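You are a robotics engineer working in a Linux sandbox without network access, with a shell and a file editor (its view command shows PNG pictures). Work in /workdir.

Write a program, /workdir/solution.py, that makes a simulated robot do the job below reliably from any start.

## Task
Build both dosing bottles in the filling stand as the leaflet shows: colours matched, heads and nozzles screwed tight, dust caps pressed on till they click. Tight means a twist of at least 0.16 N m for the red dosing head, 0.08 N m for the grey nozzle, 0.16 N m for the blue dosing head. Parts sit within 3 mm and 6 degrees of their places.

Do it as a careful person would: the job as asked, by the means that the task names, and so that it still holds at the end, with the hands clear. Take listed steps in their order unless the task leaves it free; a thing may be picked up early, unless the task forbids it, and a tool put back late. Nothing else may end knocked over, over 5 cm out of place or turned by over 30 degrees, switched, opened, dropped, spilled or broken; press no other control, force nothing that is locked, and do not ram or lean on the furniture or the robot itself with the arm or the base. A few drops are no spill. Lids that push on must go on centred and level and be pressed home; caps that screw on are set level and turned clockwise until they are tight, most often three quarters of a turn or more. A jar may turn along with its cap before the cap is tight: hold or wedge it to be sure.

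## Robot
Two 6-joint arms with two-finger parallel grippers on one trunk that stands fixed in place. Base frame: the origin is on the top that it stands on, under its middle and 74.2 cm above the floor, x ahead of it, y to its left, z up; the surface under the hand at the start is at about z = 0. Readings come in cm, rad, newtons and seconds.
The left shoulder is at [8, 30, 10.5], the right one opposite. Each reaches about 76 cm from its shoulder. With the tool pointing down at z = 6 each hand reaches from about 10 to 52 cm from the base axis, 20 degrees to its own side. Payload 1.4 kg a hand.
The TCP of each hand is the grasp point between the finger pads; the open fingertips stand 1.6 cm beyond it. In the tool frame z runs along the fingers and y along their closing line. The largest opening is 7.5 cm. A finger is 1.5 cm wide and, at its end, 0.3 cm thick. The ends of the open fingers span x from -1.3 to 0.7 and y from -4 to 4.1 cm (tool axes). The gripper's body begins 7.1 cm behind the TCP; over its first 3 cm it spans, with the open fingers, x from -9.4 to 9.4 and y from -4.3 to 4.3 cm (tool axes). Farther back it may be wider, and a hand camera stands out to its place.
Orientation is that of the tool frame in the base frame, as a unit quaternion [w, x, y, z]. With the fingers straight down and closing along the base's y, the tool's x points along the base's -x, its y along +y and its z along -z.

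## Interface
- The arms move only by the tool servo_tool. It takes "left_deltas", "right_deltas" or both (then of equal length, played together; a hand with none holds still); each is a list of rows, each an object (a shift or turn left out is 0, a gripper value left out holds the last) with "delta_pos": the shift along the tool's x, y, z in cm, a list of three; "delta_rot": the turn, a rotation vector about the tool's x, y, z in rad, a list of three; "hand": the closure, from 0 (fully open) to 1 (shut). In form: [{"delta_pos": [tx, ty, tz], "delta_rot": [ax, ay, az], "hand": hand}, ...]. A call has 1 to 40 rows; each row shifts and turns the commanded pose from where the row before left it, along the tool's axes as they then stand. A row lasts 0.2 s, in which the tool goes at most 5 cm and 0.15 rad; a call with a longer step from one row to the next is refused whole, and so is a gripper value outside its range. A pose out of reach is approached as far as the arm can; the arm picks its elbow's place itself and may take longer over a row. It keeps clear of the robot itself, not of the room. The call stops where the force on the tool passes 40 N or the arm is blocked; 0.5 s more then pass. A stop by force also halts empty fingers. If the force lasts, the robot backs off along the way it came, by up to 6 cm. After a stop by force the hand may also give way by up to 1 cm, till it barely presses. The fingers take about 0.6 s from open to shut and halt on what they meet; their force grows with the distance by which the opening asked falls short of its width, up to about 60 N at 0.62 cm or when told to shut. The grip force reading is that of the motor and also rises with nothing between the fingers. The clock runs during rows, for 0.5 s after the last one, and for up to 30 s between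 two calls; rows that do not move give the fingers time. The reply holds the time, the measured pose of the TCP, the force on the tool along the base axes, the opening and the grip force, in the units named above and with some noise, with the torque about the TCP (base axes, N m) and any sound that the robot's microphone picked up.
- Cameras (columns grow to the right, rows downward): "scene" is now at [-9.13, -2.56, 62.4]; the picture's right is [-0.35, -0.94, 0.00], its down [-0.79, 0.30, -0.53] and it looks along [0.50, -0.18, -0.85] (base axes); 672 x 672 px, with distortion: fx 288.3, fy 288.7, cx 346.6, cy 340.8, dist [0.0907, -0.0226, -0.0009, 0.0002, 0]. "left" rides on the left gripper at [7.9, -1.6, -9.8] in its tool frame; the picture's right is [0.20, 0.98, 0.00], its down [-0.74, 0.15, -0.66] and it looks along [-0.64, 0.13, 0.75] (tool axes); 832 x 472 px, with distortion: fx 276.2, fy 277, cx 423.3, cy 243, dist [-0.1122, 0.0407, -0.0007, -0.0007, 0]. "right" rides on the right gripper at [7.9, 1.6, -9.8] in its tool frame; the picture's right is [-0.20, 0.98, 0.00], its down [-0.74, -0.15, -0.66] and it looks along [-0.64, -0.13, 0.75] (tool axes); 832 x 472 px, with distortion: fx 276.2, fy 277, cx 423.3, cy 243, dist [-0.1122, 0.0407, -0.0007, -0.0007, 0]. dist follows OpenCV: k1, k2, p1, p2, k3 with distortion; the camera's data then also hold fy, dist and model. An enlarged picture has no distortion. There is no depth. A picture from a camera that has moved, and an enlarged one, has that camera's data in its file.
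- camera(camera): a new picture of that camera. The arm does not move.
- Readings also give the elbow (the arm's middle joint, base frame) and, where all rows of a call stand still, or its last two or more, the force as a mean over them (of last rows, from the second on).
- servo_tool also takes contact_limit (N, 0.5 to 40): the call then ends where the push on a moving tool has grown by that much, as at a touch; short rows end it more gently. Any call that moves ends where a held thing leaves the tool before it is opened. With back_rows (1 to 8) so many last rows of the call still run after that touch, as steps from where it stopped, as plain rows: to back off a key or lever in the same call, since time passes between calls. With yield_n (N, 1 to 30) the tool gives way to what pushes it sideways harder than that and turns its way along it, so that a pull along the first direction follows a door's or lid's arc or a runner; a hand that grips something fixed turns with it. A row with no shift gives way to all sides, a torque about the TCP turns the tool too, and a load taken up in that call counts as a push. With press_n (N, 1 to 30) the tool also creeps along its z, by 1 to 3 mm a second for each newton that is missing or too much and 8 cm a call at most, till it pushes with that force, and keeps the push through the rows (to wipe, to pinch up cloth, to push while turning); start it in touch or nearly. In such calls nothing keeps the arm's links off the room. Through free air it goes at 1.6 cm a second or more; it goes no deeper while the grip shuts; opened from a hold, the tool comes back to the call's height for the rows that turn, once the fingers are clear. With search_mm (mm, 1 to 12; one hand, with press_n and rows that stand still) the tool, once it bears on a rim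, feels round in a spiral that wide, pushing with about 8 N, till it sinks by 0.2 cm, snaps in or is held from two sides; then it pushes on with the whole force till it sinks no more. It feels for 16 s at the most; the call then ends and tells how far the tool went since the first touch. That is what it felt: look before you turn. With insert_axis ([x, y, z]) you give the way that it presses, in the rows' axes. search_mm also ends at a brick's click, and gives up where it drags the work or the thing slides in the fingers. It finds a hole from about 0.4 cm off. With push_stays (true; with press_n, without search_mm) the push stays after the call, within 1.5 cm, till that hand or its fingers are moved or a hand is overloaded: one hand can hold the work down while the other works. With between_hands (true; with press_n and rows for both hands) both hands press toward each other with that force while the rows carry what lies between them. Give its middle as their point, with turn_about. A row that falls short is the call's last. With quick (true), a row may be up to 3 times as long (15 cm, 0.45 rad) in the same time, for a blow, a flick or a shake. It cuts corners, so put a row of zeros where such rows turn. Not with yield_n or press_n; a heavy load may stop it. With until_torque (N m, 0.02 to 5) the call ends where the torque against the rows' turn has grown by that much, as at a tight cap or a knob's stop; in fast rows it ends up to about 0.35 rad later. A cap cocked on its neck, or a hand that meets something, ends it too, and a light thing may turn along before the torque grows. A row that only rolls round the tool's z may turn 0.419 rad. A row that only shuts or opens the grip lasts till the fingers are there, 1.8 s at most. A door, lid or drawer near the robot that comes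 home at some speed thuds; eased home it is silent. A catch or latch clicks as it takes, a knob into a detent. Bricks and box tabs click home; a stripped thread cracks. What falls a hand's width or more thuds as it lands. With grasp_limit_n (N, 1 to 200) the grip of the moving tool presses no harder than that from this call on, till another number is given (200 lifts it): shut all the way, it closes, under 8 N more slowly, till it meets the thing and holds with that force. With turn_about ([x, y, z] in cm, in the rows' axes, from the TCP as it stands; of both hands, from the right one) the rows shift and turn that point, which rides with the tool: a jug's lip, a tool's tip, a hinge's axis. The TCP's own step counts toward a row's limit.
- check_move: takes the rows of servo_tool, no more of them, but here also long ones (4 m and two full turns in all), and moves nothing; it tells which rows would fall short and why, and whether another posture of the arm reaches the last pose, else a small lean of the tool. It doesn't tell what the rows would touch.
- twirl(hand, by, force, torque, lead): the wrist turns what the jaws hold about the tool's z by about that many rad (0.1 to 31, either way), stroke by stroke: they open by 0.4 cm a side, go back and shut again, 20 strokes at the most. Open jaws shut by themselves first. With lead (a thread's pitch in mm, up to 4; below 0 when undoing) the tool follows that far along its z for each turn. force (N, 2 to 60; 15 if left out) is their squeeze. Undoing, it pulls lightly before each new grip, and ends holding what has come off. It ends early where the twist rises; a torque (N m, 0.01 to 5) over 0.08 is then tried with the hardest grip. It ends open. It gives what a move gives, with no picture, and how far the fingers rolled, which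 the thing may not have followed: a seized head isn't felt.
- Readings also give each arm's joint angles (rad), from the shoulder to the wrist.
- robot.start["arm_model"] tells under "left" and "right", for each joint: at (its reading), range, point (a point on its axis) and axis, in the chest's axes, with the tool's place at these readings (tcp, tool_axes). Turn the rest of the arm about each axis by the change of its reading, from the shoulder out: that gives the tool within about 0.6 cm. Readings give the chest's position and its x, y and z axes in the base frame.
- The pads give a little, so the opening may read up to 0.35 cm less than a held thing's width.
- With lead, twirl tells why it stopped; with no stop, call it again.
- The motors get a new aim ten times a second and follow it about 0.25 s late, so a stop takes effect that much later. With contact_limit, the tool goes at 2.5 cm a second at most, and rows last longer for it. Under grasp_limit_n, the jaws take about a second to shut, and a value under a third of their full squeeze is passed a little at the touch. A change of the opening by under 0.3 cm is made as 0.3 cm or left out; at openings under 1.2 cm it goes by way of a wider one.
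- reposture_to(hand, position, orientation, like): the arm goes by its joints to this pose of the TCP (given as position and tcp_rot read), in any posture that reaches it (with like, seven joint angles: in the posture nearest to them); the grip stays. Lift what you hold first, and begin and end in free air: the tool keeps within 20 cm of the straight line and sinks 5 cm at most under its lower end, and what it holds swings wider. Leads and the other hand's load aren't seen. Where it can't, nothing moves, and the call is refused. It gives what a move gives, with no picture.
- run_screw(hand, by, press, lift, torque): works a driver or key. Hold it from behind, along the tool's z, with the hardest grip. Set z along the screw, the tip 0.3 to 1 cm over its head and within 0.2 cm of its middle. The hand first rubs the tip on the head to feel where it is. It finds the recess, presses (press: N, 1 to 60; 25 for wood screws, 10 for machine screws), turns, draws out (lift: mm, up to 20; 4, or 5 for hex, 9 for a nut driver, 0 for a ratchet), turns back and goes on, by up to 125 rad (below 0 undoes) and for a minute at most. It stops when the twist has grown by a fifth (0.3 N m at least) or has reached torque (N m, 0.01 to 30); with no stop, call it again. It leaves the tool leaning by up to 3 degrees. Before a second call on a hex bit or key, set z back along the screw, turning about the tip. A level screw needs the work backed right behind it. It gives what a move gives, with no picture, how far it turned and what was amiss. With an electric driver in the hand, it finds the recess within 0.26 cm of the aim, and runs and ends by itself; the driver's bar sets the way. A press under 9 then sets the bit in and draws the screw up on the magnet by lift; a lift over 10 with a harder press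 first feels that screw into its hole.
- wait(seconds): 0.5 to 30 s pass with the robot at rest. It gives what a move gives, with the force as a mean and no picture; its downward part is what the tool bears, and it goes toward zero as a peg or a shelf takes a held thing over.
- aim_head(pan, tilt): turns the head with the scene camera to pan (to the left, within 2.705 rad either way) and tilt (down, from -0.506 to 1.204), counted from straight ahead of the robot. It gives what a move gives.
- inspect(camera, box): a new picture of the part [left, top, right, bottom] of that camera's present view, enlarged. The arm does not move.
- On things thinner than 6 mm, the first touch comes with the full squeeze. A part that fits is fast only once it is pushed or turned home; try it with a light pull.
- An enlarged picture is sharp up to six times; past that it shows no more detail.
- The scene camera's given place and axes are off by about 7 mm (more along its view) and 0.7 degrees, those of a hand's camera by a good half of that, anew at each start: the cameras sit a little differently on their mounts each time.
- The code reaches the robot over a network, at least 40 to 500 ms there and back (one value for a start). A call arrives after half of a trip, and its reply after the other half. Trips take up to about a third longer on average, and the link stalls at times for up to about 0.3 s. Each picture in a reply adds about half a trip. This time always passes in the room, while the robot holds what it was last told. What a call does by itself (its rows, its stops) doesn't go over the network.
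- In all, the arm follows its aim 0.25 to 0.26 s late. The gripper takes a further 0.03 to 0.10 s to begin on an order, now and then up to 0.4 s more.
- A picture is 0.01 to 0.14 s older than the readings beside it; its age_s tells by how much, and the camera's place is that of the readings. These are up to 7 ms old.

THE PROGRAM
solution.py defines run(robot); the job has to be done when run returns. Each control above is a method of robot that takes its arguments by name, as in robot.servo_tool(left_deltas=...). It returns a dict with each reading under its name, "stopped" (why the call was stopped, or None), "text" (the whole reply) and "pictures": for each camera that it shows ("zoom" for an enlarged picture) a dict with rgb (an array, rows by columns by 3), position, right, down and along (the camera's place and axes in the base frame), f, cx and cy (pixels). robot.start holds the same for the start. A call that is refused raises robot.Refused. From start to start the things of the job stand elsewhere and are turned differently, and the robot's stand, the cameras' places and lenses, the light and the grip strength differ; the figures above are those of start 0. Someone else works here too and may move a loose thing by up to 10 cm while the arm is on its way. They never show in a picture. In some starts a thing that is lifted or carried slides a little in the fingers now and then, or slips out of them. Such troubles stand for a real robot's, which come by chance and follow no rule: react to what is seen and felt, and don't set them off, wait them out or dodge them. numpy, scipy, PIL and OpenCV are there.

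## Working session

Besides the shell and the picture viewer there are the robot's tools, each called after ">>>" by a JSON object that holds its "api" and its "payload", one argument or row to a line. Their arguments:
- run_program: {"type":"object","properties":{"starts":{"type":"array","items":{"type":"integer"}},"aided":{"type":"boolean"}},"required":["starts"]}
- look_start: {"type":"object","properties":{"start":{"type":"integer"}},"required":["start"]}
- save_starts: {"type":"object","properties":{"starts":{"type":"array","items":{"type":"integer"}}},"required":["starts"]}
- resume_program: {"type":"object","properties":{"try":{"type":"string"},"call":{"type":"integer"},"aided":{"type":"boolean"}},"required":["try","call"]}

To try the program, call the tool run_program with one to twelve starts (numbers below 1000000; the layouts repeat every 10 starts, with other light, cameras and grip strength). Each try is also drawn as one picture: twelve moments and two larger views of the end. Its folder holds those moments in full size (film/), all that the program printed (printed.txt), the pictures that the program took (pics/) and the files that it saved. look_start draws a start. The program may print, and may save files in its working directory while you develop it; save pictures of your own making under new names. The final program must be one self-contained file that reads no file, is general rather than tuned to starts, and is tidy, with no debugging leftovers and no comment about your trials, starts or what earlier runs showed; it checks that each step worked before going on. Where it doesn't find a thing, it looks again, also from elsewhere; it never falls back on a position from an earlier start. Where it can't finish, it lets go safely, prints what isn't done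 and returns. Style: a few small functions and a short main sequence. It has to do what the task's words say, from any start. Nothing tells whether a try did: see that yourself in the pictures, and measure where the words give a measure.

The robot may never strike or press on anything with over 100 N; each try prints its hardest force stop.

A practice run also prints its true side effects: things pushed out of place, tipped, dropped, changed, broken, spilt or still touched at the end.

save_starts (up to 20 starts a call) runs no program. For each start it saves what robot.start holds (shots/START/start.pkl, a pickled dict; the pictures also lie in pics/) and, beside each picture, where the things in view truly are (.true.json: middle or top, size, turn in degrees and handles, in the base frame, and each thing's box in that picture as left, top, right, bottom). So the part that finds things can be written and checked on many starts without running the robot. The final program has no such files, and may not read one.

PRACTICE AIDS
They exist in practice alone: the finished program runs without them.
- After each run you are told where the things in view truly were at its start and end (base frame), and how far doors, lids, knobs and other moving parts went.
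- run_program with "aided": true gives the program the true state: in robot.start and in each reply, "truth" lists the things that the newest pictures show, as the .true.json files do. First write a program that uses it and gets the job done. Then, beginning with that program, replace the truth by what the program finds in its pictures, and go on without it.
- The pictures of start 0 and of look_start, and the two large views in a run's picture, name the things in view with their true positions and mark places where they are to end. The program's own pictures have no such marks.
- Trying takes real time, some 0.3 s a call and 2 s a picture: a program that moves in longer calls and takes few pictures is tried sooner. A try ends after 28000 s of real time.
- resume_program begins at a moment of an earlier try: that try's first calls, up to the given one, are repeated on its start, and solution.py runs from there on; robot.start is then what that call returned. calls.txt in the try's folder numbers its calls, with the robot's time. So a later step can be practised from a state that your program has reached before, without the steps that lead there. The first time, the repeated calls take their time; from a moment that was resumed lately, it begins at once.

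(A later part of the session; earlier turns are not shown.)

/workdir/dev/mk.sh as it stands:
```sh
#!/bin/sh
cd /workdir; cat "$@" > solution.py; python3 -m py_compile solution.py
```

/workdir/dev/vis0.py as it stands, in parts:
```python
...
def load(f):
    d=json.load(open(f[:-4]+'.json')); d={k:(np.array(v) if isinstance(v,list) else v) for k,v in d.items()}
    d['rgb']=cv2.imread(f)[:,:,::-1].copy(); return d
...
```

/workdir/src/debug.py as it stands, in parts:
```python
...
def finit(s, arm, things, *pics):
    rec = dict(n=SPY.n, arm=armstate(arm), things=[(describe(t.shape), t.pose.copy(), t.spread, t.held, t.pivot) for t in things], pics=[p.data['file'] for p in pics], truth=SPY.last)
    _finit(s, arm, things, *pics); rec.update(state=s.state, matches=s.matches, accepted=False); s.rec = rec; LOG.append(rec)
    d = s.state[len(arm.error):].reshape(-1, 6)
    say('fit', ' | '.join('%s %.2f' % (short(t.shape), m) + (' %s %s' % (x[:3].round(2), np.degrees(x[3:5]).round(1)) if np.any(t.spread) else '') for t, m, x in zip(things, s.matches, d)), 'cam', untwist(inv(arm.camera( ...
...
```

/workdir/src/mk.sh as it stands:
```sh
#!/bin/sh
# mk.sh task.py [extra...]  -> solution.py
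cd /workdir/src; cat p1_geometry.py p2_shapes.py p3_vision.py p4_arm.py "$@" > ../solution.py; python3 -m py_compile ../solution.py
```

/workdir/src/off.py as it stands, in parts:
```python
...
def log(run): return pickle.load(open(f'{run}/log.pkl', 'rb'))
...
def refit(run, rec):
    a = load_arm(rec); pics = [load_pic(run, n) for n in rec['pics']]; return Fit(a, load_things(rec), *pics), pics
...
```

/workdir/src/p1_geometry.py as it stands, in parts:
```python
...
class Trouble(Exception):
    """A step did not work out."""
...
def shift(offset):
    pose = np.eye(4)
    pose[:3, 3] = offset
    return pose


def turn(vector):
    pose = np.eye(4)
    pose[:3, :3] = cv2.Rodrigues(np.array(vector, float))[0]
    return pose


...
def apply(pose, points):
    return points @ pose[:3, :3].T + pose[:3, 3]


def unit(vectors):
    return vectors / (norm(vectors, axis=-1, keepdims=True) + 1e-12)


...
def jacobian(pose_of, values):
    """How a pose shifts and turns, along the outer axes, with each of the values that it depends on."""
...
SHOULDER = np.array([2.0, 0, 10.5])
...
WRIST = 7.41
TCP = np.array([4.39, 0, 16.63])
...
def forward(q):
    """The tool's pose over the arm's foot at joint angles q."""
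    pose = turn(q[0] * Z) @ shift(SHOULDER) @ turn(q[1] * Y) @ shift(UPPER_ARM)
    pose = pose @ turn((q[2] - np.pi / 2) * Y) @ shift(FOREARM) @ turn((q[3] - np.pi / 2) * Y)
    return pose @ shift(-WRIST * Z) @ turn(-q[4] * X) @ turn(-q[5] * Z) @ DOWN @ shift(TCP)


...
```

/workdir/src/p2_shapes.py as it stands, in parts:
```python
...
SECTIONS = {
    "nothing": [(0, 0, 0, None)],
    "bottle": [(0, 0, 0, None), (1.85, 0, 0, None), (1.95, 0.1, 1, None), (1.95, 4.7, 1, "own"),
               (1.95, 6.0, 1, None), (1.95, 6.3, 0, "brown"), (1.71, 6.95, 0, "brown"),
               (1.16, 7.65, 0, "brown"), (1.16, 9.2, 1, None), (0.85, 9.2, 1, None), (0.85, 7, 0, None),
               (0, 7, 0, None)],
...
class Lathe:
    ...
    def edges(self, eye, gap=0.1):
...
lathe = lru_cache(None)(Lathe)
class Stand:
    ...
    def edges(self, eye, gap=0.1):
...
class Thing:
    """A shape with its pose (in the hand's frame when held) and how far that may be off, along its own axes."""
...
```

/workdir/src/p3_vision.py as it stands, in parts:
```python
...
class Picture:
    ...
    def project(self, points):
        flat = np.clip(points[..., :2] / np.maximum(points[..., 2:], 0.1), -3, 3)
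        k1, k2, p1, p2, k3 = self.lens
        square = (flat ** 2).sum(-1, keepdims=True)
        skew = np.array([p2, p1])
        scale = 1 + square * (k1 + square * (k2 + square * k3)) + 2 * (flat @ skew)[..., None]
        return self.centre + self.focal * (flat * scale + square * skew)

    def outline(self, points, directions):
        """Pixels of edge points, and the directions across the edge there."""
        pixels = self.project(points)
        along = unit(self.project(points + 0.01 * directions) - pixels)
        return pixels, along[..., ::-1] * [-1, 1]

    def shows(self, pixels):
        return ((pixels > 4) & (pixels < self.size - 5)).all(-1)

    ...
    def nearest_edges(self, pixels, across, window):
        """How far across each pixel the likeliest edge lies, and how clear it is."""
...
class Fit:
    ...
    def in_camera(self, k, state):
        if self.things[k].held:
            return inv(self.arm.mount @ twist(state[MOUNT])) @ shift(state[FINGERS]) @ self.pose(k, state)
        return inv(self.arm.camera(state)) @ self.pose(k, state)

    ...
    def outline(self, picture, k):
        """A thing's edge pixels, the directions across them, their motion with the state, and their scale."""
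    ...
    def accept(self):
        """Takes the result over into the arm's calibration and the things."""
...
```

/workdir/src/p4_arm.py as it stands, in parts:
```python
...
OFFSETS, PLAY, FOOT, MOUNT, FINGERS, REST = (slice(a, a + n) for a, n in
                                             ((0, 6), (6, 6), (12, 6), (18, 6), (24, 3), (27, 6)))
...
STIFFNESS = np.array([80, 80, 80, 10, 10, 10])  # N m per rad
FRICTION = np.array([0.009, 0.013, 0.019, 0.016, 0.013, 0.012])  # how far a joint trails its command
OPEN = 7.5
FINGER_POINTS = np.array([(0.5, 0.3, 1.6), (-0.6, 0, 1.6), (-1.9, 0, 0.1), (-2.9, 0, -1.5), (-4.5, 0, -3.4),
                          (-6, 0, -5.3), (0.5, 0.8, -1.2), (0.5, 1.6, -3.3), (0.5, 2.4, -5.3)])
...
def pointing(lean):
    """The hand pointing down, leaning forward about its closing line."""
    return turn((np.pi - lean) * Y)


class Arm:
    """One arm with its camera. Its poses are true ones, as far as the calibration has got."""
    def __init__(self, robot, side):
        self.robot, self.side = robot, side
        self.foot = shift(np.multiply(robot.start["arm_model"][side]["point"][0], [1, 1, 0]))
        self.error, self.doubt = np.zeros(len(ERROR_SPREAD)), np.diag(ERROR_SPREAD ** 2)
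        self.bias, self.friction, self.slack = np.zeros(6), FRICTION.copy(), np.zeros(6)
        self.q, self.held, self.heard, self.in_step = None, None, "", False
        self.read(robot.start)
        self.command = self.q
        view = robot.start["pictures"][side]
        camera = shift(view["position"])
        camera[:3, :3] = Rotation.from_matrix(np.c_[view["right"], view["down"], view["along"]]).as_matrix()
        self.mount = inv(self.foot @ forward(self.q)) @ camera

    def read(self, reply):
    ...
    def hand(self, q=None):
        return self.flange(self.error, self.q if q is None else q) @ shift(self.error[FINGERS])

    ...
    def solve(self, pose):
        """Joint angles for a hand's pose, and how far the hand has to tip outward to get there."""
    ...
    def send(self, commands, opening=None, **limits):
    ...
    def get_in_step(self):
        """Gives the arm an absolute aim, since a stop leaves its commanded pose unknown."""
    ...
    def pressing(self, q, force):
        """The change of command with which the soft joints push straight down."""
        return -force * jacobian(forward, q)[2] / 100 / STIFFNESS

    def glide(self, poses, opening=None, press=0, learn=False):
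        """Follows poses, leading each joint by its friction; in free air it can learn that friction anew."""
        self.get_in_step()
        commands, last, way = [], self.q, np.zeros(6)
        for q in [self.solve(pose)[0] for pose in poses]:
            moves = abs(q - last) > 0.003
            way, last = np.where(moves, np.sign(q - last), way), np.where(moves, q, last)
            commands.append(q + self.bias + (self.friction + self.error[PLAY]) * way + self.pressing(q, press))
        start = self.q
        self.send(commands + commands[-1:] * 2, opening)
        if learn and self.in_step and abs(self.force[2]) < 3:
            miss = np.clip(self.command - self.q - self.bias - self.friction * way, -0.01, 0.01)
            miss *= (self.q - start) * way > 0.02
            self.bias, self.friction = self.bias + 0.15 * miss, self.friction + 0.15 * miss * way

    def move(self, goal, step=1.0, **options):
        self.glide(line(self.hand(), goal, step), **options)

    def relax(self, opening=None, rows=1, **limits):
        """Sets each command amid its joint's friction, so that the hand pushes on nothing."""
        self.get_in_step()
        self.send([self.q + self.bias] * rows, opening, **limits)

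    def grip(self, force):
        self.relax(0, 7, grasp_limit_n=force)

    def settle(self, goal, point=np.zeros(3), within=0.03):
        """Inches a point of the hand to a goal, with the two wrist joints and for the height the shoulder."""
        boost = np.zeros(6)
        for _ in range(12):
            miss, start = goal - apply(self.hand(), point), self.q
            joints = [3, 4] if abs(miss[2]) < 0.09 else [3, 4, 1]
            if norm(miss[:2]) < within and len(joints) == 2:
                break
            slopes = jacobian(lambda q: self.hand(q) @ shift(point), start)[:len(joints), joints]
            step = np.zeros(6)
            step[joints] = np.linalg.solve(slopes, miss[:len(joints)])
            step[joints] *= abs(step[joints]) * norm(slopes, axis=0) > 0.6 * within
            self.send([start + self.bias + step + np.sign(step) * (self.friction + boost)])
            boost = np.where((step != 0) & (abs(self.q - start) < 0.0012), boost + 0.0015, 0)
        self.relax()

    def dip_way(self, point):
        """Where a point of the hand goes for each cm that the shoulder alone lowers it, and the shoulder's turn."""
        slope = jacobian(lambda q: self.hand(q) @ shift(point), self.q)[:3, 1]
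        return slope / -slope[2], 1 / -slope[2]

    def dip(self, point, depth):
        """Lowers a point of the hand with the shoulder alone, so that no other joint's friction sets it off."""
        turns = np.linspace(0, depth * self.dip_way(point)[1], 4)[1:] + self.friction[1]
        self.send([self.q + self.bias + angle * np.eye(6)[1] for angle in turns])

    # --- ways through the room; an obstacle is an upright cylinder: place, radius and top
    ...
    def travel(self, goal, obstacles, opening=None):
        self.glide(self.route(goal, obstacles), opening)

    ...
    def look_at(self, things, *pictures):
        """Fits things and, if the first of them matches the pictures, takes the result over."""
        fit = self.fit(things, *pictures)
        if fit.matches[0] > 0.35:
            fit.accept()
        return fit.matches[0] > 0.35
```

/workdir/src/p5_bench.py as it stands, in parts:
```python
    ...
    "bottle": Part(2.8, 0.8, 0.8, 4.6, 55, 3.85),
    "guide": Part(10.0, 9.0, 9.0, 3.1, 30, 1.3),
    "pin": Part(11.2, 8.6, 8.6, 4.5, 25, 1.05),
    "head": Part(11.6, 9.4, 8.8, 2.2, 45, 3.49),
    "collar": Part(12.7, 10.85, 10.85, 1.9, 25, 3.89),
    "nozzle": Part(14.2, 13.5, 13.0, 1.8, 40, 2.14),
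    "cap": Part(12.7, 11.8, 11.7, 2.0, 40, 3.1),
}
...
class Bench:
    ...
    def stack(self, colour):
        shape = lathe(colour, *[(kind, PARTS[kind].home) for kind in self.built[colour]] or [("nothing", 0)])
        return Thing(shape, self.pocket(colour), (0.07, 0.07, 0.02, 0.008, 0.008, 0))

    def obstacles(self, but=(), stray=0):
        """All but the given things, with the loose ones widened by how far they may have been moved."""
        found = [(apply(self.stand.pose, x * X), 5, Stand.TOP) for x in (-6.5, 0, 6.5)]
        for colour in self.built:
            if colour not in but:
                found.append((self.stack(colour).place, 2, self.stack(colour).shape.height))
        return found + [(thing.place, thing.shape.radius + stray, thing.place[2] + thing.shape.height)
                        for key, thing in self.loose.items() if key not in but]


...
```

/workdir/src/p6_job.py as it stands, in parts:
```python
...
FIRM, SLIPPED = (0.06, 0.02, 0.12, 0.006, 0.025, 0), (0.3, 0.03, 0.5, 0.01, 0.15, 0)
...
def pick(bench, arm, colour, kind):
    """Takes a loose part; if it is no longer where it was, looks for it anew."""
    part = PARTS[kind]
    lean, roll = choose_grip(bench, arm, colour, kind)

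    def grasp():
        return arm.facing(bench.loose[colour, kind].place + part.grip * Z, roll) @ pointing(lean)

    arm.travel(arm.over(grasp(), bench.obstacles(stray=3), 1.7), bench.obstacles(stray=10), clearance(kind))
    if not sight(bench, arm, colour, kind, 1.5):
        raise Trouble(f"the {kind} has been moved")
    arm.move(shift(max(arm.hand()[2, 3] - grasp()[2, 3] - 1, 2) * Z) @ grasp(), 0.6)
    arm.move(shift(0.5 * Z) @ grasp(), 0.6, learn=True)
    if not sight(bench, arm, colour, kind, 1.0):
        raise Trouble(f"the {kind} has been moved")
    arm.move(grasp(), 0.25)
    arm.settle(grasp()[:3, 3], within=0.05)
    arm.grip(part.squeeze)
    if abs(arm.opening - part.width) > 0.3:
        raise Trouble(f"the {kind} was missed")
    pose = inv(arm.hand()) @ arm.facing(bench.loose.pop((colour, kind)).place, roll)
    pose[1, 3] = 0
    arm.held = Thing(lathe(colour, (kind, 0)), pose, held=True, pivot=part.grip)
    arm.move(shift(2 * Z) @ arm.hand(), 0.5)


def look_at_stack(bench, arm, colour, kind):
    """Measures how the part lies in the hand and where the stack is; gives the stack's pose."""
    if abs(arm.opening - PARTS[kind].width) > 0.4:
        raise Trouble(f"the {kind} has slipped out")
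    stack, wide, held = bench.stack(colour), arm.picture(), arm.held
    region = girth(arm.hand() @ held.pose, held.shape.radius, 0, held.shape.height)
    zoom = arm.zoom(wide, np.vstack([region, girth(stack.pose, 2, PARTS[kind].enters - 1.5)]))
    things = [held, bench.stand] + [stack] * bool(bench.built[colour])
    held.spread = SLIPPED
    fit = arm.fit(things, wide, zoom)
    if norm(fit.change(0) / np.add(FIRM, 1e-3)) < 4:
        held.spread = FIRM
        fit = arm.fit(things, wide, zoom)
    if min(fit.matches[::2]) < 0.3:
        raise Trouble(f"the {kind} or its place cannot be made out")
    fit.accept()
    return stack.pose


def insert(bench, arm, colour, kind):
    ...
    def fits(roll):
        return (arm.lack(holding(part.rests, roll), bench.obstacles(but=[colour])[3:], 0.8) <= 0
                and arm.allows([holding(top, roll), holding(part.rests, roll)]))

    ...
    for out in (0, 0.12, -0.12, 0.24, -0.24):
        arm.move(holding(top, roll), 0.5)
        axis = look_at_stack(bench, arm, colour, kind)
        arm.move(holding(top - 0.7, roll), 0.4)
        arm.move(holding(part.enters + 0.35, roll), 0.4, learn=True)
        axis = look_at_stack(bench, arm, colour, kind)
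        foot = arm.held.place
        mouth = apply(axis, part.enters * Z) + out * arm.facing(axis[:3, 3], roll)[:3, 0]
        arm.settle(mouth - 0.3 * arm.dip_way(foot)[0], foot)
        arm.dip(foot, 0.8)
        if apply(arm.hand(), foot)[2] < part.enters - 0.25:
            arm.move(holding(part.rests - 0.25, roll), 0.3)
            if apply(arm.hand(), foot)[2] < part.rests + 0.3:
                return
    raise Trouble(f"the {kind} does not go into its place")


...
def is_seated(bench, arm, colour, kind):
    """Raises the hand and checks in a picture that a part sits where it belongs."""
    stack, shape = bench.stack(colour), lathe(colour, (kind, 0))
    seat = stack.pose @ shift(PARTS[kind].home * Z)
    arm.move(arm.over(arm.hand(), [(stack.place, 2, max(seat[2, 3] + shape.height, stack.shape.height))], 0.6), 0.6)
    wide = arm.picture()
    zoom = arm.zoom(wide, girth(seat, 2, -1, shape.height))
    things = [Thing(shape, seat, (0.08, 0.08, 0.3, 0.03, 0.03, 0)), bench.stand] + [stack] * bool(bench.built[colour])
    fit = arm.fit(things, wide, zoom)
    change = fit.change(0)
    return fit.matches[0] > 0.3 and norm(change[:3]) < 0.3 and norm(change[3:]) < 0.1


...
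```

```bash
cd /workdir && cat runs/031_start2*/log.txt
```

```text
  31   38.2 r 20 J 4 step 12,16,19,22,25,30,40 [-0.3, -0.1, 0.1, 0.2, 1.0, -1.3, 4.0, -4.0, 12.4, -7.1, 13.2, -11.7, 25.8, -20.3]
  59   84.3 r 20 J 4 pulse 20,25,30,35,40,50,60 [0.5, 0.0, -0.4, -0.0, 1.8, -0.3, 0.0, -0.0, 1.9, 1.1, -0.2, -4.9, 3.7, 4.8, -2.7, -5.7, 8.2, 7.0, -5.7, -1.7, 14.1, 10.1, -14.4, -11.9, 11.8, 16.3, -12.2, -13.7]
  71  108.8 r 20 J 4 lag after 60 in 1,3,8 rows [11.0, -19.8, -17.9, 15.7, 13.7, -13.4, -16.3, 15.5, 14.0, -21.4, -18.8, 15.0]
  99  140.8 r 20 J 5 step 12,16,19,22,25,30,40 [2.0, -2.0, 1.9, -1.9, 10.0, -6.1, 12.0, -8.2, 12.2, -8.0, 15.9, -11.6, 26.0, -25.9]
 127  186.8 r 20 J 5 pulse 20,25,30,35,40,50,60 [-0.1, -0.4, 0.2, -0.1, 0.0, 2.0, 0.1, -2.2, 2.1, 2.1, -2.0, -2.1, 2.1, 5.8, -4.1, -6.0, 4.3, 8.2, -4.0, -6.3, 12.3, 11.5, -11.8, -10.0, 16.1, 11.9, -14.2, -16.1]
 139  211.3 r 20 J 5 lag after 60 in 1,3,8 rows [16.0, -16.1, -16.2, 12.2, 13.8, -15.9, -14.0, 16.2, 17.9, -16.1, -15.7, 14.0]
 167  243.4 r 20 J 2 step 12,16,19,22,25,30,40 [2.1, -2.2, -0.0, -6.1, 4.7, -9.5, 14.0, -18.7, 10.0, -20.2, 14.1, -29.1, 25.1, -41.1]
 195  289.5 r 20 J 2 pulse 20,25,30,35,40,50,60 [-0.4, -0.0, -0.4, 0.1, 6.7, -0.1, -9.2, -9.9, 8.0, 3.6, -9.7, -7.7, 5.7, 10.0, -11.8, -8.1, 4.9, 8.3, -19.1, -13.0, 8.5, 2.8, -8.8, -10.1, 4.1, 7.8, -9.9, -7.2]
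 207  314.0 r 20 J 2 lag after 60 in 1,3,8 rows [3.2, -7.4, -9.3, 3.9, 14.6, -3.7, -4.6, 18.2, 13.7, -2.3, -2.6, 9.8]
 236  352.8 r 44 J 2 step 12,16,19,22,25,30,40 [-0.2, 1.1, 1.6, -0.8, -0.9, -0.9, 9.9, -2.4, -0.8, -3.9, 4.3, -2.0, 10.4, -5.5]
 264  398.7 r 44 J 2 pulse 20,25,30,35,40,50,60 [1.6, 0.3, 1.5, -0.8, -1.4, 2.9, 0.4, -0.5, -1.4, 0.0, 1.8, -0.7, 2.6, 7.1, -0.4, -4.8, 3.5, 8.9, 3.1, 1.8, 19.2, 6.4, -0.5, 1.5, 10.0, 5.6, -7.6, -8.8]
 276  423.2 r 44 J 2 lag after 60 in 1,3,8 rows [18.7, -20.6, -29.8, -0.2, 19.2, -33.0, -24.1, 29.3, 10.3, -38.9, -46.4, 13.5]
 304  455.2 r 44 J 3 step 12,16,19,22,25,30,40 [4.1, -1.1, 3.2, -6.5, 4.9, 0.3, 7.0, -3.1, 9.6, -9.5, 39.4, -19.6, 30.7, -40.6]
 332  501.2 r 44 J 3 pulse 20,25,30,35,40,50,60 [-4.7, -3.0, -9.6, -13.0, -8.4, -1.4, -9.8, -7.8, -1.2, 3.9, -34.8, -6.5, 6.7, 25.8, -10.1, -30.4, 2.2, -19.7, -38.7, -9.5, 16.7, 0.2, -30.4, -22.1, -12.0, 5.6, -26.8, -43.1]
 344  525.7 r 44 J 3 lag after 60 in 1,3,8 rows [47.3, -30.4, -7.0, 19.4, 23.6, -13.4, 53.4, 32.9, 21.7, 12.0, 9.3, 0.6]
 344  525.7 cpu 1
  31   30.3 r 20 J 4 step 12,16,19,22,25,30,40 [0.1, 0.2, -0.3, -0.1, 2.7, -2.1, 4.6, -5.9, 7.6, -8.3, 10.2, -19.0, 26.6, -17.7]
  59   69.1 r 20 J 4 pulse 20,25,30,35,40,50,60 [-0.5, 0.5, -0.4, 0.4, 0.0, 4.4, -0.1, 0.0, 3.7, 2.1, -0.1, -1.7, 6.3, 5.8, -1.9, -0.1, 7.3, 6.3, -6.1, -5.8, 16.8, 13.4, -9.8, -9.9, 16.9, 13.3, -19.7, -15.2]
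  71   90.5 r 20 J 4 lag after 60 in 1,3,8 rows [14.6, -14.7, -14.7, 16.2, 18.2, -11.9, -18.5, 16.8, 17.0, -17.4, -17.1, 14.1]
  99  115.5 r 20 J 5 step 12,16,19,22,25,30,40 [2.0, 0.1, 1.9, -1.8, 3.9, -3.9, 10.0, -3.5, 11.9, -12.2, 13.6, -9.6, 21.7, -24.1]
 127  154.3 r 20 J 5 pulse 20,25,30,35,40,50,60 [-0.1, 0.1, 0.0, -0.1, 2.1, 1.8, -2.1, 0.2, -0.3, 2.2, 0.4, -2.0, 4.1, 5.9, -4.2, -3.9, 6.1, 5.8, -6.0, -6.2, 9.9, 10.2, -10.2, -10.1, 14.2, 16.3, -14.1, -14.0]
 139  175.7 r 20 J 5 lag after 60 in 1,3,8 rows [15.6, -18.0, -15.6, 15.8, 16.1, -16.2, -13.6, 13.7, 13.9, -17.5, -16.1, 15.7]
 167  200.4 r 20 J 2 step 12,16,19,22,25,30,40 [0.0, -2.1, -0.0, -2.4, 1.8, -11.0, 6.8, -11.0, 12.1, -13.0, 14.7, -23.8, 24.7, -36.6]
 195  239.3 r 20 J 2 pulse 20,25,30,35,40,50,60 [2.0, -0.4, -2.2, -4.3, -0.4, -0.1, -0.8, -8.0, 9.6, 6.6, -7.3, -1.4, 9.5, 12.4, -6.2, -10.1, 12.9, 7.9, -16.6, -9.6, 11.2, 14.6, -12.5, -12.4, 5.0, 14.3, -6.2, -15.7]
 207  260.7 r 20 J 2 lag after 60 in 1,3,8 rows [11.4, -11.0, -10.3, 11.8, 8.9, -11.8, -6.2, 14.1, 10.0, -8.9, -11.1, 9.1]
 236  292.1 r 44 J 2 step 12,16,19,22,25,30,40 [-0.1, 0.0, 3.3, 0.7, -0.9, 2.6, 10.3, -1.0, 8.7, -4.6, 0.6, 0.6, 22.3, -5.7]
 264  330.9 r 44 J 2 pulse 20,25,30,35,40,50,60 [0.1, 0.6, 0.5, -1.7, 3.6, -0.5, 0.0, -0.4, 1.2, -1.1, 2.1, -0.6, -1.8, 0.1, 2.4, 0.0, 6.8, 2.6, -0.7, 2.3, 4.6, 2.1, -1.8, -5.9, 6.7, 15.9, -8.2, -10.4]
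 276  352.3 r 44 J 2 lag after 60 in 1,3,8 rows [23.6, -30.1, -27.5, 17.2, 20.0, -27.4, -29.5, 32.0, 27.2, -32.8, -35.2, 30.0]
 304  377.2 r 44 J 3 step 12,16,19,22,25,30,40 [9.3, -1.2, 25.0, 0.9, 15.1, -0.4, 4.3, 2.2, 0.8, -0.0, 9.7, -14.3, 14.8, -18.4]
 332  415.9 r 44 J 3 pulse 20,25,30,35,40,50,60 [12.6, 3.2, 1.3, 0.2, 0.8, 2.2, 0.8, 0.9, 0.8, -0.5, -1.7, 0.5, 4.0, 15.7, -2.4, 0.7, 12.4, 10.1, -1.6, 1.5, 13.0, 20.4, 2.0, -14.5, 14.3, 12.1, 0.4, -1.8]
 344  437.6 r 44 J 3 lag after 60 in 1,3,8 rows [23.6, -37.6, -43.7, 20.2, 35.9, -26.4, -37.6, 8.4, 28.4, -13.2, -29.9, 11.4]
 344  437.6 cpu 1
```

```bash
cd /workdir && cat > src/t2.py <<'E'
def run(robot):
    a = Arm(robot, 'right'); a.move(shift(2 * Z) @ a.hand()); FL = [(np.zeros(3), 999, 12)]; rng = np.random.default_rng(1); D = []
    for r, z, lean in ((14, 15, .1), (20, 15, 0), (20, 18, .3), (27, 16, .18), (34, 16, .18), (41, 16, .3), (47, 16, .4)):
        P = a.base @ turn(-1.5 * Z) @ shift([r, 0, z]) @ pointing(lean); a.travel(P, FL); q0 = a.solve(P)[0]
        for k in range(14):
            sg = np.where(rng.random(6) < .5, 1, -1) if k % 2 == 0 else -sg
            c = q0 + sg * np.array([.03, .05, .05, .035, .035, .035]); c[3] = min(c[3], 1.53); q = a.q; n = (2, 6)[k // 2 % 2]
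            a.send(list(np.linspace(a.command, c, n + 1)[1:]) + [c] * 2); D.append((q, c, a.q, n, a.force, a.moment))
    pickle.dump(D, open('lag.pkl', 'wb'))
E
sh src/mk.sh t2.py debug.py
```

```text
(no output)
```

>>> {"api": "run_program", "payload": {
  "starts": [21,1]
}}

```text
start 21: the program ran to its end; ended at 214 s after 107 calls; force stops 0; side effects: none; picture: runs/032_start21/film.png
truly, at the start (base frame, cm): filling stand middle [17.4, 1.5, 1.4], turned -111.0 degrees; iron oxide bottle middle [23.7, 38.0, 5.0], turned -87.0 degrees; pin guide middle [17.8, 25.6, 1.5], turned -87.0 degrees; dosing pin middle [24.3, 32.0, 3.0], turned -87.0 degrees; hanger collar middle [17.1, 37.6, 0.8], turned -87.0 degrees; cobalt oxide bottle middle [22.3, -34.3, 5.0], turned -90.0 degrees; pin guide middle [15.7, -22.2, 1.5], turned -90.0 degrees; dosing pin middle [22.5, -28.3, 3.0], turned -90.0 degrees; red dosing head middle [24.7, 20.0, 3.1], turned 93.0 degrees; grey nozzle middle [18.2, 19.7, 1.7], turned 93.0 degrees; red dust cap middle [17.5, 31.6, 2.5], turned 93.0 degrees; blue dosing head middle [22.4, -16.3, 3.1], turned 90.0 degrees; grey nozzle middle [15.8, -16.2, 1.7], turned 90.0 degrees; blue dust cap middle [15.7, -28.2, 2.5], turned 90.0 degrees; grey head tray middle [21.0, 28.8, 1.0], turned -87.0 degrees; beige head tray middle [19.1, -25.2, 1.0], turned -90.0 degrees
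truly, at the end (base frame, cm): filling stand middle [17.4, 1.5, 1.4], turned -111.0 degrees; iron oxide bottle middle [23.7, 38.0, 5.0], turned -87.0 degrees; pin guide middle [17.8, 25.6, 1.5], turned -87.0 degrees; dosing pin middle [24.3, 32.0, 3.0], turned -87.0 degrees; hanger collar middle [17.1, 37.6, 0.8], turned -87.0 degrees; cobalt oxide bottle middle [22.3, -34.3, 5.0], turned -90.0 degrees; pin guide middle [15.7, -22.2, 1.5], turned -90.0 degrees; dosing pin middle [22.5, -28.3, 3.0], turned -90.0 degrees; hanger collar middle [15.7, -34.2, 0.8], turned -90.0 degrees; red dosing head middle [24.7, 20.0, 3.1], turned 93.0 degrees; grey nozzle middle [18.2, 19.7, 1.7], turned 93.0 degrees; red dust cap middle [17.5, 31.6, 2.5], turned 93.0 degrees; blue dosing head middle [22.4, -16.3, 3.1], turned 90.0 degrees; grey nozzle middle [15.8, -16.2, 1.7], turned 90.0 degrees; blue dust cap middle [15.7, -28.2, 2.5], turned 90.0 degrees; blue lab t-shirt middle [23.5, -77.1, 3.9], its own corners (two of the hem, then the upper outer ends) [[37.1, -81.5, 0.0], [23.5, -78.9, -0.1], [32.1, -69.4, 0.1], [30.5, -85.0, -0.1]], the middle of its top edge [9.5, -76.2, 0.7], 13% lying open

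start 1: the program ran to its end; ended at 209 s after 107 calls; force stops 0; side effects: none; picture: runs/032_start1/film.png
truly, at the start (base frame, cm): filling stand middle [17.4, 1.5, 1.4], turned -111.0 degrees; iron oxide bottle middle [23.7, 38.0, 5.0], turned -87.0 degrees; pin guide middle [17.8, 25.6, 1.5], turned -87.0 degrees; dosing pin middle [24.3, 32.0, 3.0], turned -87.0 degrees; hanger collar middle [17.1, 37.6, 0.8], turned -87.0 degrees; cobalt oxide bottle middle [22.3, -34.3, 5.0], turned -90.0 degrees; pin guide middle [15.7, -22.2, 1.5], turned -90.0 degrees; dosing pin middle [22.5, -28.3, 3.0], turned -90.0 degrees; red dosing head middle [24.7, 20.0, 3.1], turned 93.0 degrees; grey nozzle middle [18.2, 19.7, 1.7], turned 93.0 degrees; red dust cap middle [17.5, 31.6, 2.5], turned 93.0 degrees; blue dosing head middle [22.4, -16.3, 3.1], turned 90.0 degrees; grey nozzle middle [15.8, -16.2, 1.7], turned 90.0 degrees; blue dust cap middle [15.7, -28.2, 2.5], turned 90.0 degrees; grey head tray middle [21.0, 28.8, 1.0], turned -87.0 degrees; beige head tray middle [19.1, -25.2, 1.0], turned -90.0 degrees
truly, at the end (base frame, cm): filling stand middle [17.4, 1.5, 1.4], turned -111.0 degrees; iron oxide bottle middle [23.7, 38.0, 5.0], turned -87.0 degrees; pin guide middle [17.8, 25.6, 1.5], turned -87.0 degrees; dosing pin middle [24.3, 32.0, 3.0], turned -87.0 degrees; hanger collar middle [17.1, 37.6, 0.8], turned -87.0 degrees; cobalt oxide bottle middle [22.3, -34.3, 5.0], turned -90.0 degrees; pin guide middle [15.7, -22.2, 1.5], turned -90.0 degrees; dosing pin middle [22.5, -28.3, 3.0], turned -90.0 degrees; hanger collar middle [15.7, -34.2, 0.8], turned -90.0 degrees; red dosing head middle [24.7, 20.0, 3.1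], turned 93.0 degrees; grey nozzle middle [18.2, 19.7, 1.7], turned 93.0 degrees; red dust cap middle [17.5, 31.6, 2.5], turned 93.0 degrees; blue dosing head middle [22.4, -16.3, 3.1], turned 90.0 degrees; grey nozzle middle [15.8, -16.2, 1.7], turned 90.0 degrees; blue dust cap middle [15.7, -28.2, 2.5], turned 90.0 degrees; grey head tray middle [21.0, 28.8, 1.0], turned -87.0 degrees
```

```bash
cd /workdir && cat > tmp/lag.py <<'E'
exec(open('src/off.py').read())
for f in sorted(glob.glob('runs/032*/lag.pkl')):
    D=pickle.load(open(f,'rb')); print(f)
    for g in range(0,len(D),14):
        d=D[g:g+14]; q=np.mean([x[2] for x in d],0); wrist=26.4*np.sin(q[1])+24.5*np.sin(q[1]+q[2])-6*np.cos(q[1]+q[2]); o='elbow %5.1f wrist %5.1f '%(26.4*np.sin(q[1]),wrist)
        for j in range(6):
            lag=np.array([(x[1]-x[2])[j] for x in d])*1000; mv=np.array([(x[2]-x[0])[j] for x in d])*1000
            p,m=lag[mv>8],lag[mv<-8]; o+='| J%d %4.0f±%.0f %4.0f±%.0f '%(j+1,p.mean(),p.std(),m.mean(),m.std())
        print(o,'Fz',np.round([min(x[4][2] for x in d),max(x[4][2] for x in d)],1))
E
python3 tmp/lag.py 2>/dev/null
```

```text
runs/032_start1/lag.pkl
elbow -10.8 wrist  14.0 | J1    3±3  -10±2 | J2    7±3   -8±2 | J3   12±1  -20±2 | J4   15±2  -12±1 | J5   13±3  -15±1 | J6   12±3  -17±3  Fz [-1.8  1.8]
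elbow  -2.6 wrist  22.5 | J1    7±2  -10±2 | J2    7±3  -16±3 | J3   12±2  -18±2 | J4   16±1   -9±1 | J5   12±1  -13±1 | J6   14±4  -15±1  Fz [-1.5  1.5]
elbow  -9.1 wrist  15.2 | J1    5±2  -11±4 | J2    7±2  -10±4 | J3   10±4  -20±2 | J4   18±2  -12±4 | J5   13±3  -15±1 | J6   16±3  -17±3  Fz [-1.9  1.1]
elbow   0.1 wrist  25.1 | J1    5±1  -12±1 | J2   11±5  -16±4 | J3   11±3  -19±4 | J4   17±3   -9±3 | J5   12±1  -16±1 | J6   12±2  -16±1  Fz [-1.2  1.6]
elbow   7.3 wrist  32.2 | J1    5±1   -8±3 | J2   13±3  -24±4 | J3    9±4  -17±7 | J4   16±4  -11±4 | J5   12±2  -15±1 | J6   12±1  -15±2  Fz [-1.7  1.5]
elbow  11.8 wrist  36.3 | J1    5±2   -8±2 | J2   15±3  -29±2 | J3   13±8  -14±5 | J4   17±3  -18±1 | J5   12±1  -14±1 | J6   16±2  -16±1  Fz [-1.9  1. ]
elbow  15.9 wrist  39.8 | J1    6±2   -7±2 | J2   23±5  -27±8 | J3    3±6  -23±9 | J4   20±6   -5±6 | J5   13±2  -13±3 | J6   15±2  -13±2  Fz [-2.2  2.1]
runs/032_start21/lag.pkl
elbow -10.8 wrist  14.0 | J1    5±3  -11±5 | J2    7±3   -9±2 | J3   12±2  -20±4 | J4   14±2  -11±3 | J5   12±2  -14±2 | J6   14±4  -16±2  Fz [-1.8  1.3]
elbow  -2.6 wrist  22.5 | J1    8±1   -7±4 | J2    8±2  -16±1 | J3   11±3  -19±4 | J4   15±2   -9±2 | J5   12±2  -15±1 | J6   15±2  -15±3  Fz [-1.5  1.1]
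elbow  -9.1 wrist  15.2 | J1    6±2   -5±4 | J2    6±4  -13±2 | J3   10±2  -21±2 | J4   18±2   -9±1 | J5   12±2  -13±3 | J6   16±4  -16±3  Fz [-1.6  1.9]
elbow   0.2 wrist  25.2 | J1    7±2   -9±2 | J2   11±2  -20±6 | J3    9±4  -17±5 | J4   16±4   -9±5 | J5   12±1  -13±3 | J6   14±2  -18±3  Fz [-1.3  1.4]
elbow   7.4 wrist  32.3 | J1    6±4   -5±3 | J2    9±6  -26±9 | J3   14±4  -17±4 | J4   14±3  -12±5 | J5   14±2  -13±3 | J6   15±1  -14±4  Fz [-1.5  1.7]
elbow  11.8 wrist  36.3 | J1    4±3   -7±3 | J2   15±1  -32±6 | J3   15±6  -10±4 | J4   12±3  -16±2 | J5   11±2  -14±2 | J6   15±2  -15±1  Fz [-2.7  0.8]
elbow  15.9 wrist  39.9 | J1    7±3   -4±2 | J2   22±7  -32±6 | J3    8±8  -14±15 | J4   13±6   -9±6 | J5   15±2  -11±2 | J6   18±2  -12±2  Fz [-1.8  1.4]
```

```bash
cd /workdir && python3 - <<'E'
s=open('src/p4_arm.py').read()
def rep(a,b,cnt=1):
    global s
    assert a in s,a
    s=s.replace(a,b)
rep('''FRICTION = np.array([0.009, 0.013, 0.019, 0.016, 0.013, 0.012])  # how far a joint trails its command
''','''FRICTION = np.array([0.0075, -0.0025, 0.0145, 0.0135, 0.0133, 0.015])  # how far a joint trails its command
SAG = np.array([0, 0, -0.0035, 0.0025, 0, 0])  # how far its command lies off when it is at ease
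''')
rep('''        self.bias, self.friction, self.slack = np.zeros(6), FRICTION.copy(), np.zeros(6)
''','''        self.sag, self.slack = SAG, np.zeros(6)
''')
a=s.index("    def glide("); b=s.index("    def move(")
s=s[:a]+'''    def lead(self, q, way=0):
        """The command that brings the joints to q when they come this way; the shoulder's lag grows with its load."""
        load = norm((forward(q) @ shift(-TCP - WRIST * Z))[:2, 3]) - SHOULDER[0]
        return q + self.sag + FRICTION * way + load * SHOULDER_ONLY * (0.00068 * way - 0.00018)

    def glide(self, poses, opening=None, press=0, learn=False):
        """Follows poses, leading each joint by its friction; in free air it can learn the joints' sag."""
        self.get_in_step()
        commands, start, last, way = [], self.q, self.q, np.zeros(6)
        for q in [self.solve(pose)[0] for pose in poses]:
            moves = abs(q - last) > 0.003
            way, last = np.where(moves, np.sign(q - last), way), np.where(moves, q, last)
            commands.append(self.lead(q, way) + self.error[PLAY] * way + self.pressing(q, press))
        self.send(commands + commands[-1:] * 2, opening)
        if learn and abs(self.force[2]) < 3:
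            miss = np.clip(self.command - self.lead(self.q, way), -0.01, 0.01)
            self.sag = self.sag + 0.12 * miss * ((self.q - start) * way > 0.02)

'''+s[b:]
rep("self.send([self.q + self.bias] * rows, opening, **limits)","self.send([self.lead(self.q)] * rows, opening, **limits)")
a=s.index("    def settle("); b=s.index("    def dip_way(")
s=s[:a]+'''    def settle(self, goal, point=np.zeros(3), within=0.04, height=0.12):
        """Inches a point of the hand to a goal, with the two wrist joints and for the height the shoulder."""
        extra = np.zeros((3, 6))
        for attempt in range(20):
            miss, start = goal - apply(self.hand(), point), self.q
            leeway = max(1, attempt / 8)
            joints = [3, 4] if abs(miss[2]) < height * leeway else [3, 4, 1]
            if norm(miss[:2]) < within * leeway and len(joints) == 2:
                break
            slopes = jacobian(lambda q: self.hand(q) @ shift(point), start)[:len(joints), joints]
            step = np.zeros(6)
            step[joints] = np.linalg.solve(slopes, miss[:len(joints)])
            step[joints] *= abs(step[joints]) * norm(slopes, axis=0) > 0.6 * within
            way = np.sign(step).astype(int)
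            self.send([self.lead(start + step, way) + way * extra[way, range(6)]] * 2)
            short = (start + step - self.q) * way
            extra[way, range(6)] += 0.5 * np.clip(short, -0.008, 0.008) + 0.001 * (abs(self.q - start) < 0.0015)
        self.relax()

'''+s[b:]
rep('''        turns = np.linspace(0, depth * self.dip_way(point)[1], 4)[1:] + self.friction[1]
        self.send([self.q + self.bias + angle * np.eye(6)[1] for angle in turns])
''','''        turns = np.linspace(0, depth * self.dip_way(point)[1], 4)[1:]
        self.send([self.lead(self.q + angle * SHOULDER_ONLY, SHOULDER_ONLY) for angle in turns])
''')
rep("OPEN = 7.5\n","SHOULDER_ONLY = np.eye(6)[1]\nOPEN = 7.5\n")
open('src/p4_arm.py','w').write(s)

s=open('src/p6_job.py').read()
a=s.index("    things = [held, bench.stand]"); b=s.index("    fit.accept()\n    return stack.pose")
s=s[:a]+'''    fits = []
    for held.spread in (FIRM, SLIPPED):
        fits.append(arm.fit([held, stack, *bench.around(colour)], wide, zoom))
    fit = fits[bool(fits[1].matches[0] > fits[0].matches[0] + 0.06)]
    if fit.matches[0] < 0.3 or fit.matches[1 if bench.built[colour] else 2] < 0.3:
        raise Trouble(f"the {kind} or its place cannot be made out")
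'''+s[b:]
rep('''    things = [Thing(shape, seat, (0.08, 0.08, 0.3, 0.03, 0.03, 0)), bench.stand] + [stack] * bool(bench.built[colour])
    fit = arm.fit(things, wide, zoom)
''','''    fit = arm.fit([Thing(shape, seat, (0.08, 0.08, 0.3, 0.03, 0.03, 0)), stack, *bench.around(colour)], wide, zoom)
''')
rep("arm.settle(grasp()[:3, 3], within=0.05)","arm.settle(grasp()[:3, 3], within=0.07)")
rep("arm.settle(mouth - 0.3 * arm.dip_way(foot)[0], foot)","arm.settle(mouth - 0.33 * arm.dip_way(foot)[0], foot, height=0.15)")
rep("arm.dip(foot, 0.8)","arm.dip(foot, apply(arm.hand(), foot)[2] - part.enters + 0.55)")
rep("within=0.05)\n        arm.grip(part.squeeze)","within=0.06, height=0.15)\n        arm.grip(part.squeeze)")
open('src/p6_job.py','w').write(s)

s=open('src/p5_bench.py').read()
rep('''    def obstacles(self''','''    def around(self, colour):
        return [self.stand] + [self.stack(other) for other in self.built if other != colour]

    def obstacles(self''')
rep('10.0, 9.0, 9.0, 3.1,','10.0, 9.0, 9.0, 3.15,'); rep('10.85, 10.85, 1.9,','10.85, 10.85, 1.85,'); rep('13.5, 13.0, 1.8,','13.5, 13.0, 1.9,'); rep('11.8, 11.7, 2.0,','11.8, 11.7, 2.4,')
open('src/p5_bench.py','w').write(s)
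s=open('src/p2_shapes.py').read()
rep('''"bottle": [(0, 0, 0, None), (1.85, 0, 0, None), (1.95, 0.1, 1, None), (1.95, 4.7, 1, "own"),
               (1.95, 6.0, 1, None), (1.95, 6.3, 0, "brown")''','''"bottle": [(0, 0, 0, None), (1.85, 0, 0, None), (1.99, 0.1, 1, None), (1.99, 4.7, 1, "own"),
               (1.99, 6.0, 1, None), (1.99, 6.3, 0, "brown")''')
open('src/p2_shapes.py','w').write(s)
E
cat > tmp/ba.py <<'E'
"""bundle of SECTIONS over logged fits.  ba.py kinds... -- runs...   (uses records whose things include these kinds)"""
exec(open('src/off.py').read())
from multiprocessing import Pool
i=sys.argv.index('--'); KINDS=sys.argv[1:i]; RUNS=sys.argv[i+1:]
def params():
    P=[]
    for kind in KINDS:
        rows=SECTIONS[kind]
        for c in (0,1):
            groups=[]
            for i,row in enumerate(rows):
                if groups and rows[i-1][c]==row[c]: groups[-1].append(i)
                else: groups.append([i])
            P+=[(kind,c,g) for g in groups if not (c==0 and rows[g[0]][0]==0)]
    return P
P=params()
def derivs(shape,pts):
    """d point / d params (N,3,P)"""
    D=np.zeros((len(pts),3,len(P)))
    if not isinstance(shape,Lathe) or not len(pts): return D
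    rz=np.c_[norm(pts[:,:2],axis=1),pts[:,2]]; out=unit(pts*[1,1,0]); best=np.full(len(pts),9.); 
    for kind,foot in shape.pieces:
        rows=SECTIONS[kind]
        for i in range(len(rows)):
            j=(i+1)%len(rows); a,b=np.array(rows[i][:2])+[0,foot],np.array(rows[j][:2])+[0,foot]
            t=np.clip((rz-a)@(b-a)/((b-a)@(b-a)+1e-12),0,1); d=norm(a+t[:,None]*(b-a)-rz,axis=1); m=d<best-1e-7; best[m]=d[m]; D[m]=0
            for p,(k,c,g) in enumerate(P):
                if k==kind: D[m,:,p]=(((i in g)*(1-t)+(j in g)*t)[:,None]*(out if c==0 else Z))[m]
    return D
def normal(job):
    run,rec,sections=job; SECTIONS.update(sections); lathe.cache_clear()
    f,pics=refit(run,rec); S=len(f.state); H=np.zeros((S+len(P),)*2); g=np.zeros(S+len(P)); H[:S,:S]=inv(f.doubt); g[:S]=H[:S,:S]@(f.start-f.state); ms=[]
    for pic,window in [(pics[0],2)]+[(p,WIN) for p in pics[1:]]:
        for k,t in enumerate(f.things):
            px,across,motion,scale=f.outline(pic,k)
            if len(px)<20: continue
            pose=f.in_camera(k,f.state); e=f.edges[k][:,:3]; pc=apply(pose,e); sh=pic.shows(pic.project(pc)); e,pc=e[sh],pc[sh]
            per=np.stack([pic.project(pc+1e-3*ax)-px for ax in (X,Y,Z)],-1)/1e-3
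            J=np.c_[(across[...,None]*motion).sum(1),np.einsum('ni,nij,jk,nkp->np',across,per,pose[:3,:3],derivs(t.shape,e))]
            off,cl=pic.nearest_edges(px,across,window); noise=np.hypot(.4,.012*scale); w=cl**2/noise**2*min(1,150/len(px))/(1+(off/(window/3))**2)
            H+=(J.T*w)@J; g+=(J.T*w)@off
    A=np.linalg.solve(H[:S,:S],np.c_[H[:S,S:],g[:S]]); m=[x for t,x in zip(f.things,f.matches) if isinstance(t.shape,Lathe) and t.shape.pieces[-1][0] in KINDS]
    ok=min(m,default=1)>.25
    return (H[S:,S:]-H[S:,:S]@A[:,:-1])*ok,(g[S:]-H[S:,:S]@A[:,-1])*ok,np.mean(m) if m else np.nan
recs=[]
for run in RUNS:
    last={}
    for r in log(run):
        if 'things' in r and len(r['pics'])>1 and any(d[0]=='lathe' and any(p[0] in KINDS for p in d[2]) for d,*_ in r['things'][:2]):
            if r['n'] not in last or r['accepted']: last[r['n']]=r
    recs+=[(run,r) for r in last.values()]
recs=recs[::len(recs)//int(os.environ.get('N',70))+1]; print(len(recs),'records')
total=np.zeros(len(P)); SIG=np.array([.05 if c==0 else .12 for k,c,g in P]); SIG[[SECTIONS[k][g[0]][c]==0 for k,c,g in P]]=.02
for WIN in (6,5,4,4,3,3):
    with Pool(2) as pool: out=pool.map(normal,[(run,r,SECTIONS) for run,r in recs])
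    H=sum(o[0] for o in out)+np.diag(SIG**-2); g=sum(o[1] for o in out)-total/SIG**2; d=np.linalg.solve(H,g); total+=d
    for (k,c,grp),x in zip(P,d):
        for i in grp: row=list(SECTIONS[k][i]); row[c]+=x; SECTIONS[k][i]=tuple(row)
    print('match %.3f step %.3f'%(np.nanmean([o[2] for o in out]),abs(d).max()),flush=True)
sd=np.sqrt(np.diag(inv(H)))
for k in KINDS:
    print(k,'[', ', '.join('(%g, %g, %d, %s)'%(round(r,3),round(z,2),rim,json.dumps(p).replace('null','None')) for r,z,rim,p in SECTIONS[k]),']')
    print('   ',' '.join('%s%s %+.2f±%.3f'%('rz'[c],g,t,s) for (kk,c,g),t,s in zip(P,total,sd) if kk==k))
E
OMP_NUM_THREADS=1 python3 tmp/ba.py bottle -- runs/030_start23
```

```text
17 records
match 0.458 step 0.054
match 0.579 step 0.170
match 0.625 step 0.008
match 0.659 step 0.008
match 0.667 step 0.004
match 0.659 step 0.005
bottle [ (0, 0, 0, None), (1.846, 0, 0, None), (1.972, 0.3, 1, None), (1.972, 4.83, 1, "own"), (1.972, 6.11, 1, None), (1.972, 6.34, 0, "brown"), (1.708, 7.06, 0, "brown"), (1.143, 7.66, 0, "brown"), (1.143, 9.14, 1, None), (0.897, 9.14, 1, None), (0.897, 7, 0, None), (0, 7, 0, None) ]
    r[1] -0.00±0.018 r[2, 3, 4, 5] -0.02±0.004 r[6] -0.00±0.008 r[7, 8] -0.02±0.002 r[9, 10] +0.05±0.002 z[0, 1] +0.00±0.020 z[2] +0.20±0.032 z[3] +0.13±0.027 z[4] +0.11±0.026 z[5] +0.04±0.029 z[6] +0.11±0.028 z[7] +0.01±0.027 z[8, 9] -0.06±0.025 z[10, 11] +0.00±0.120
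```

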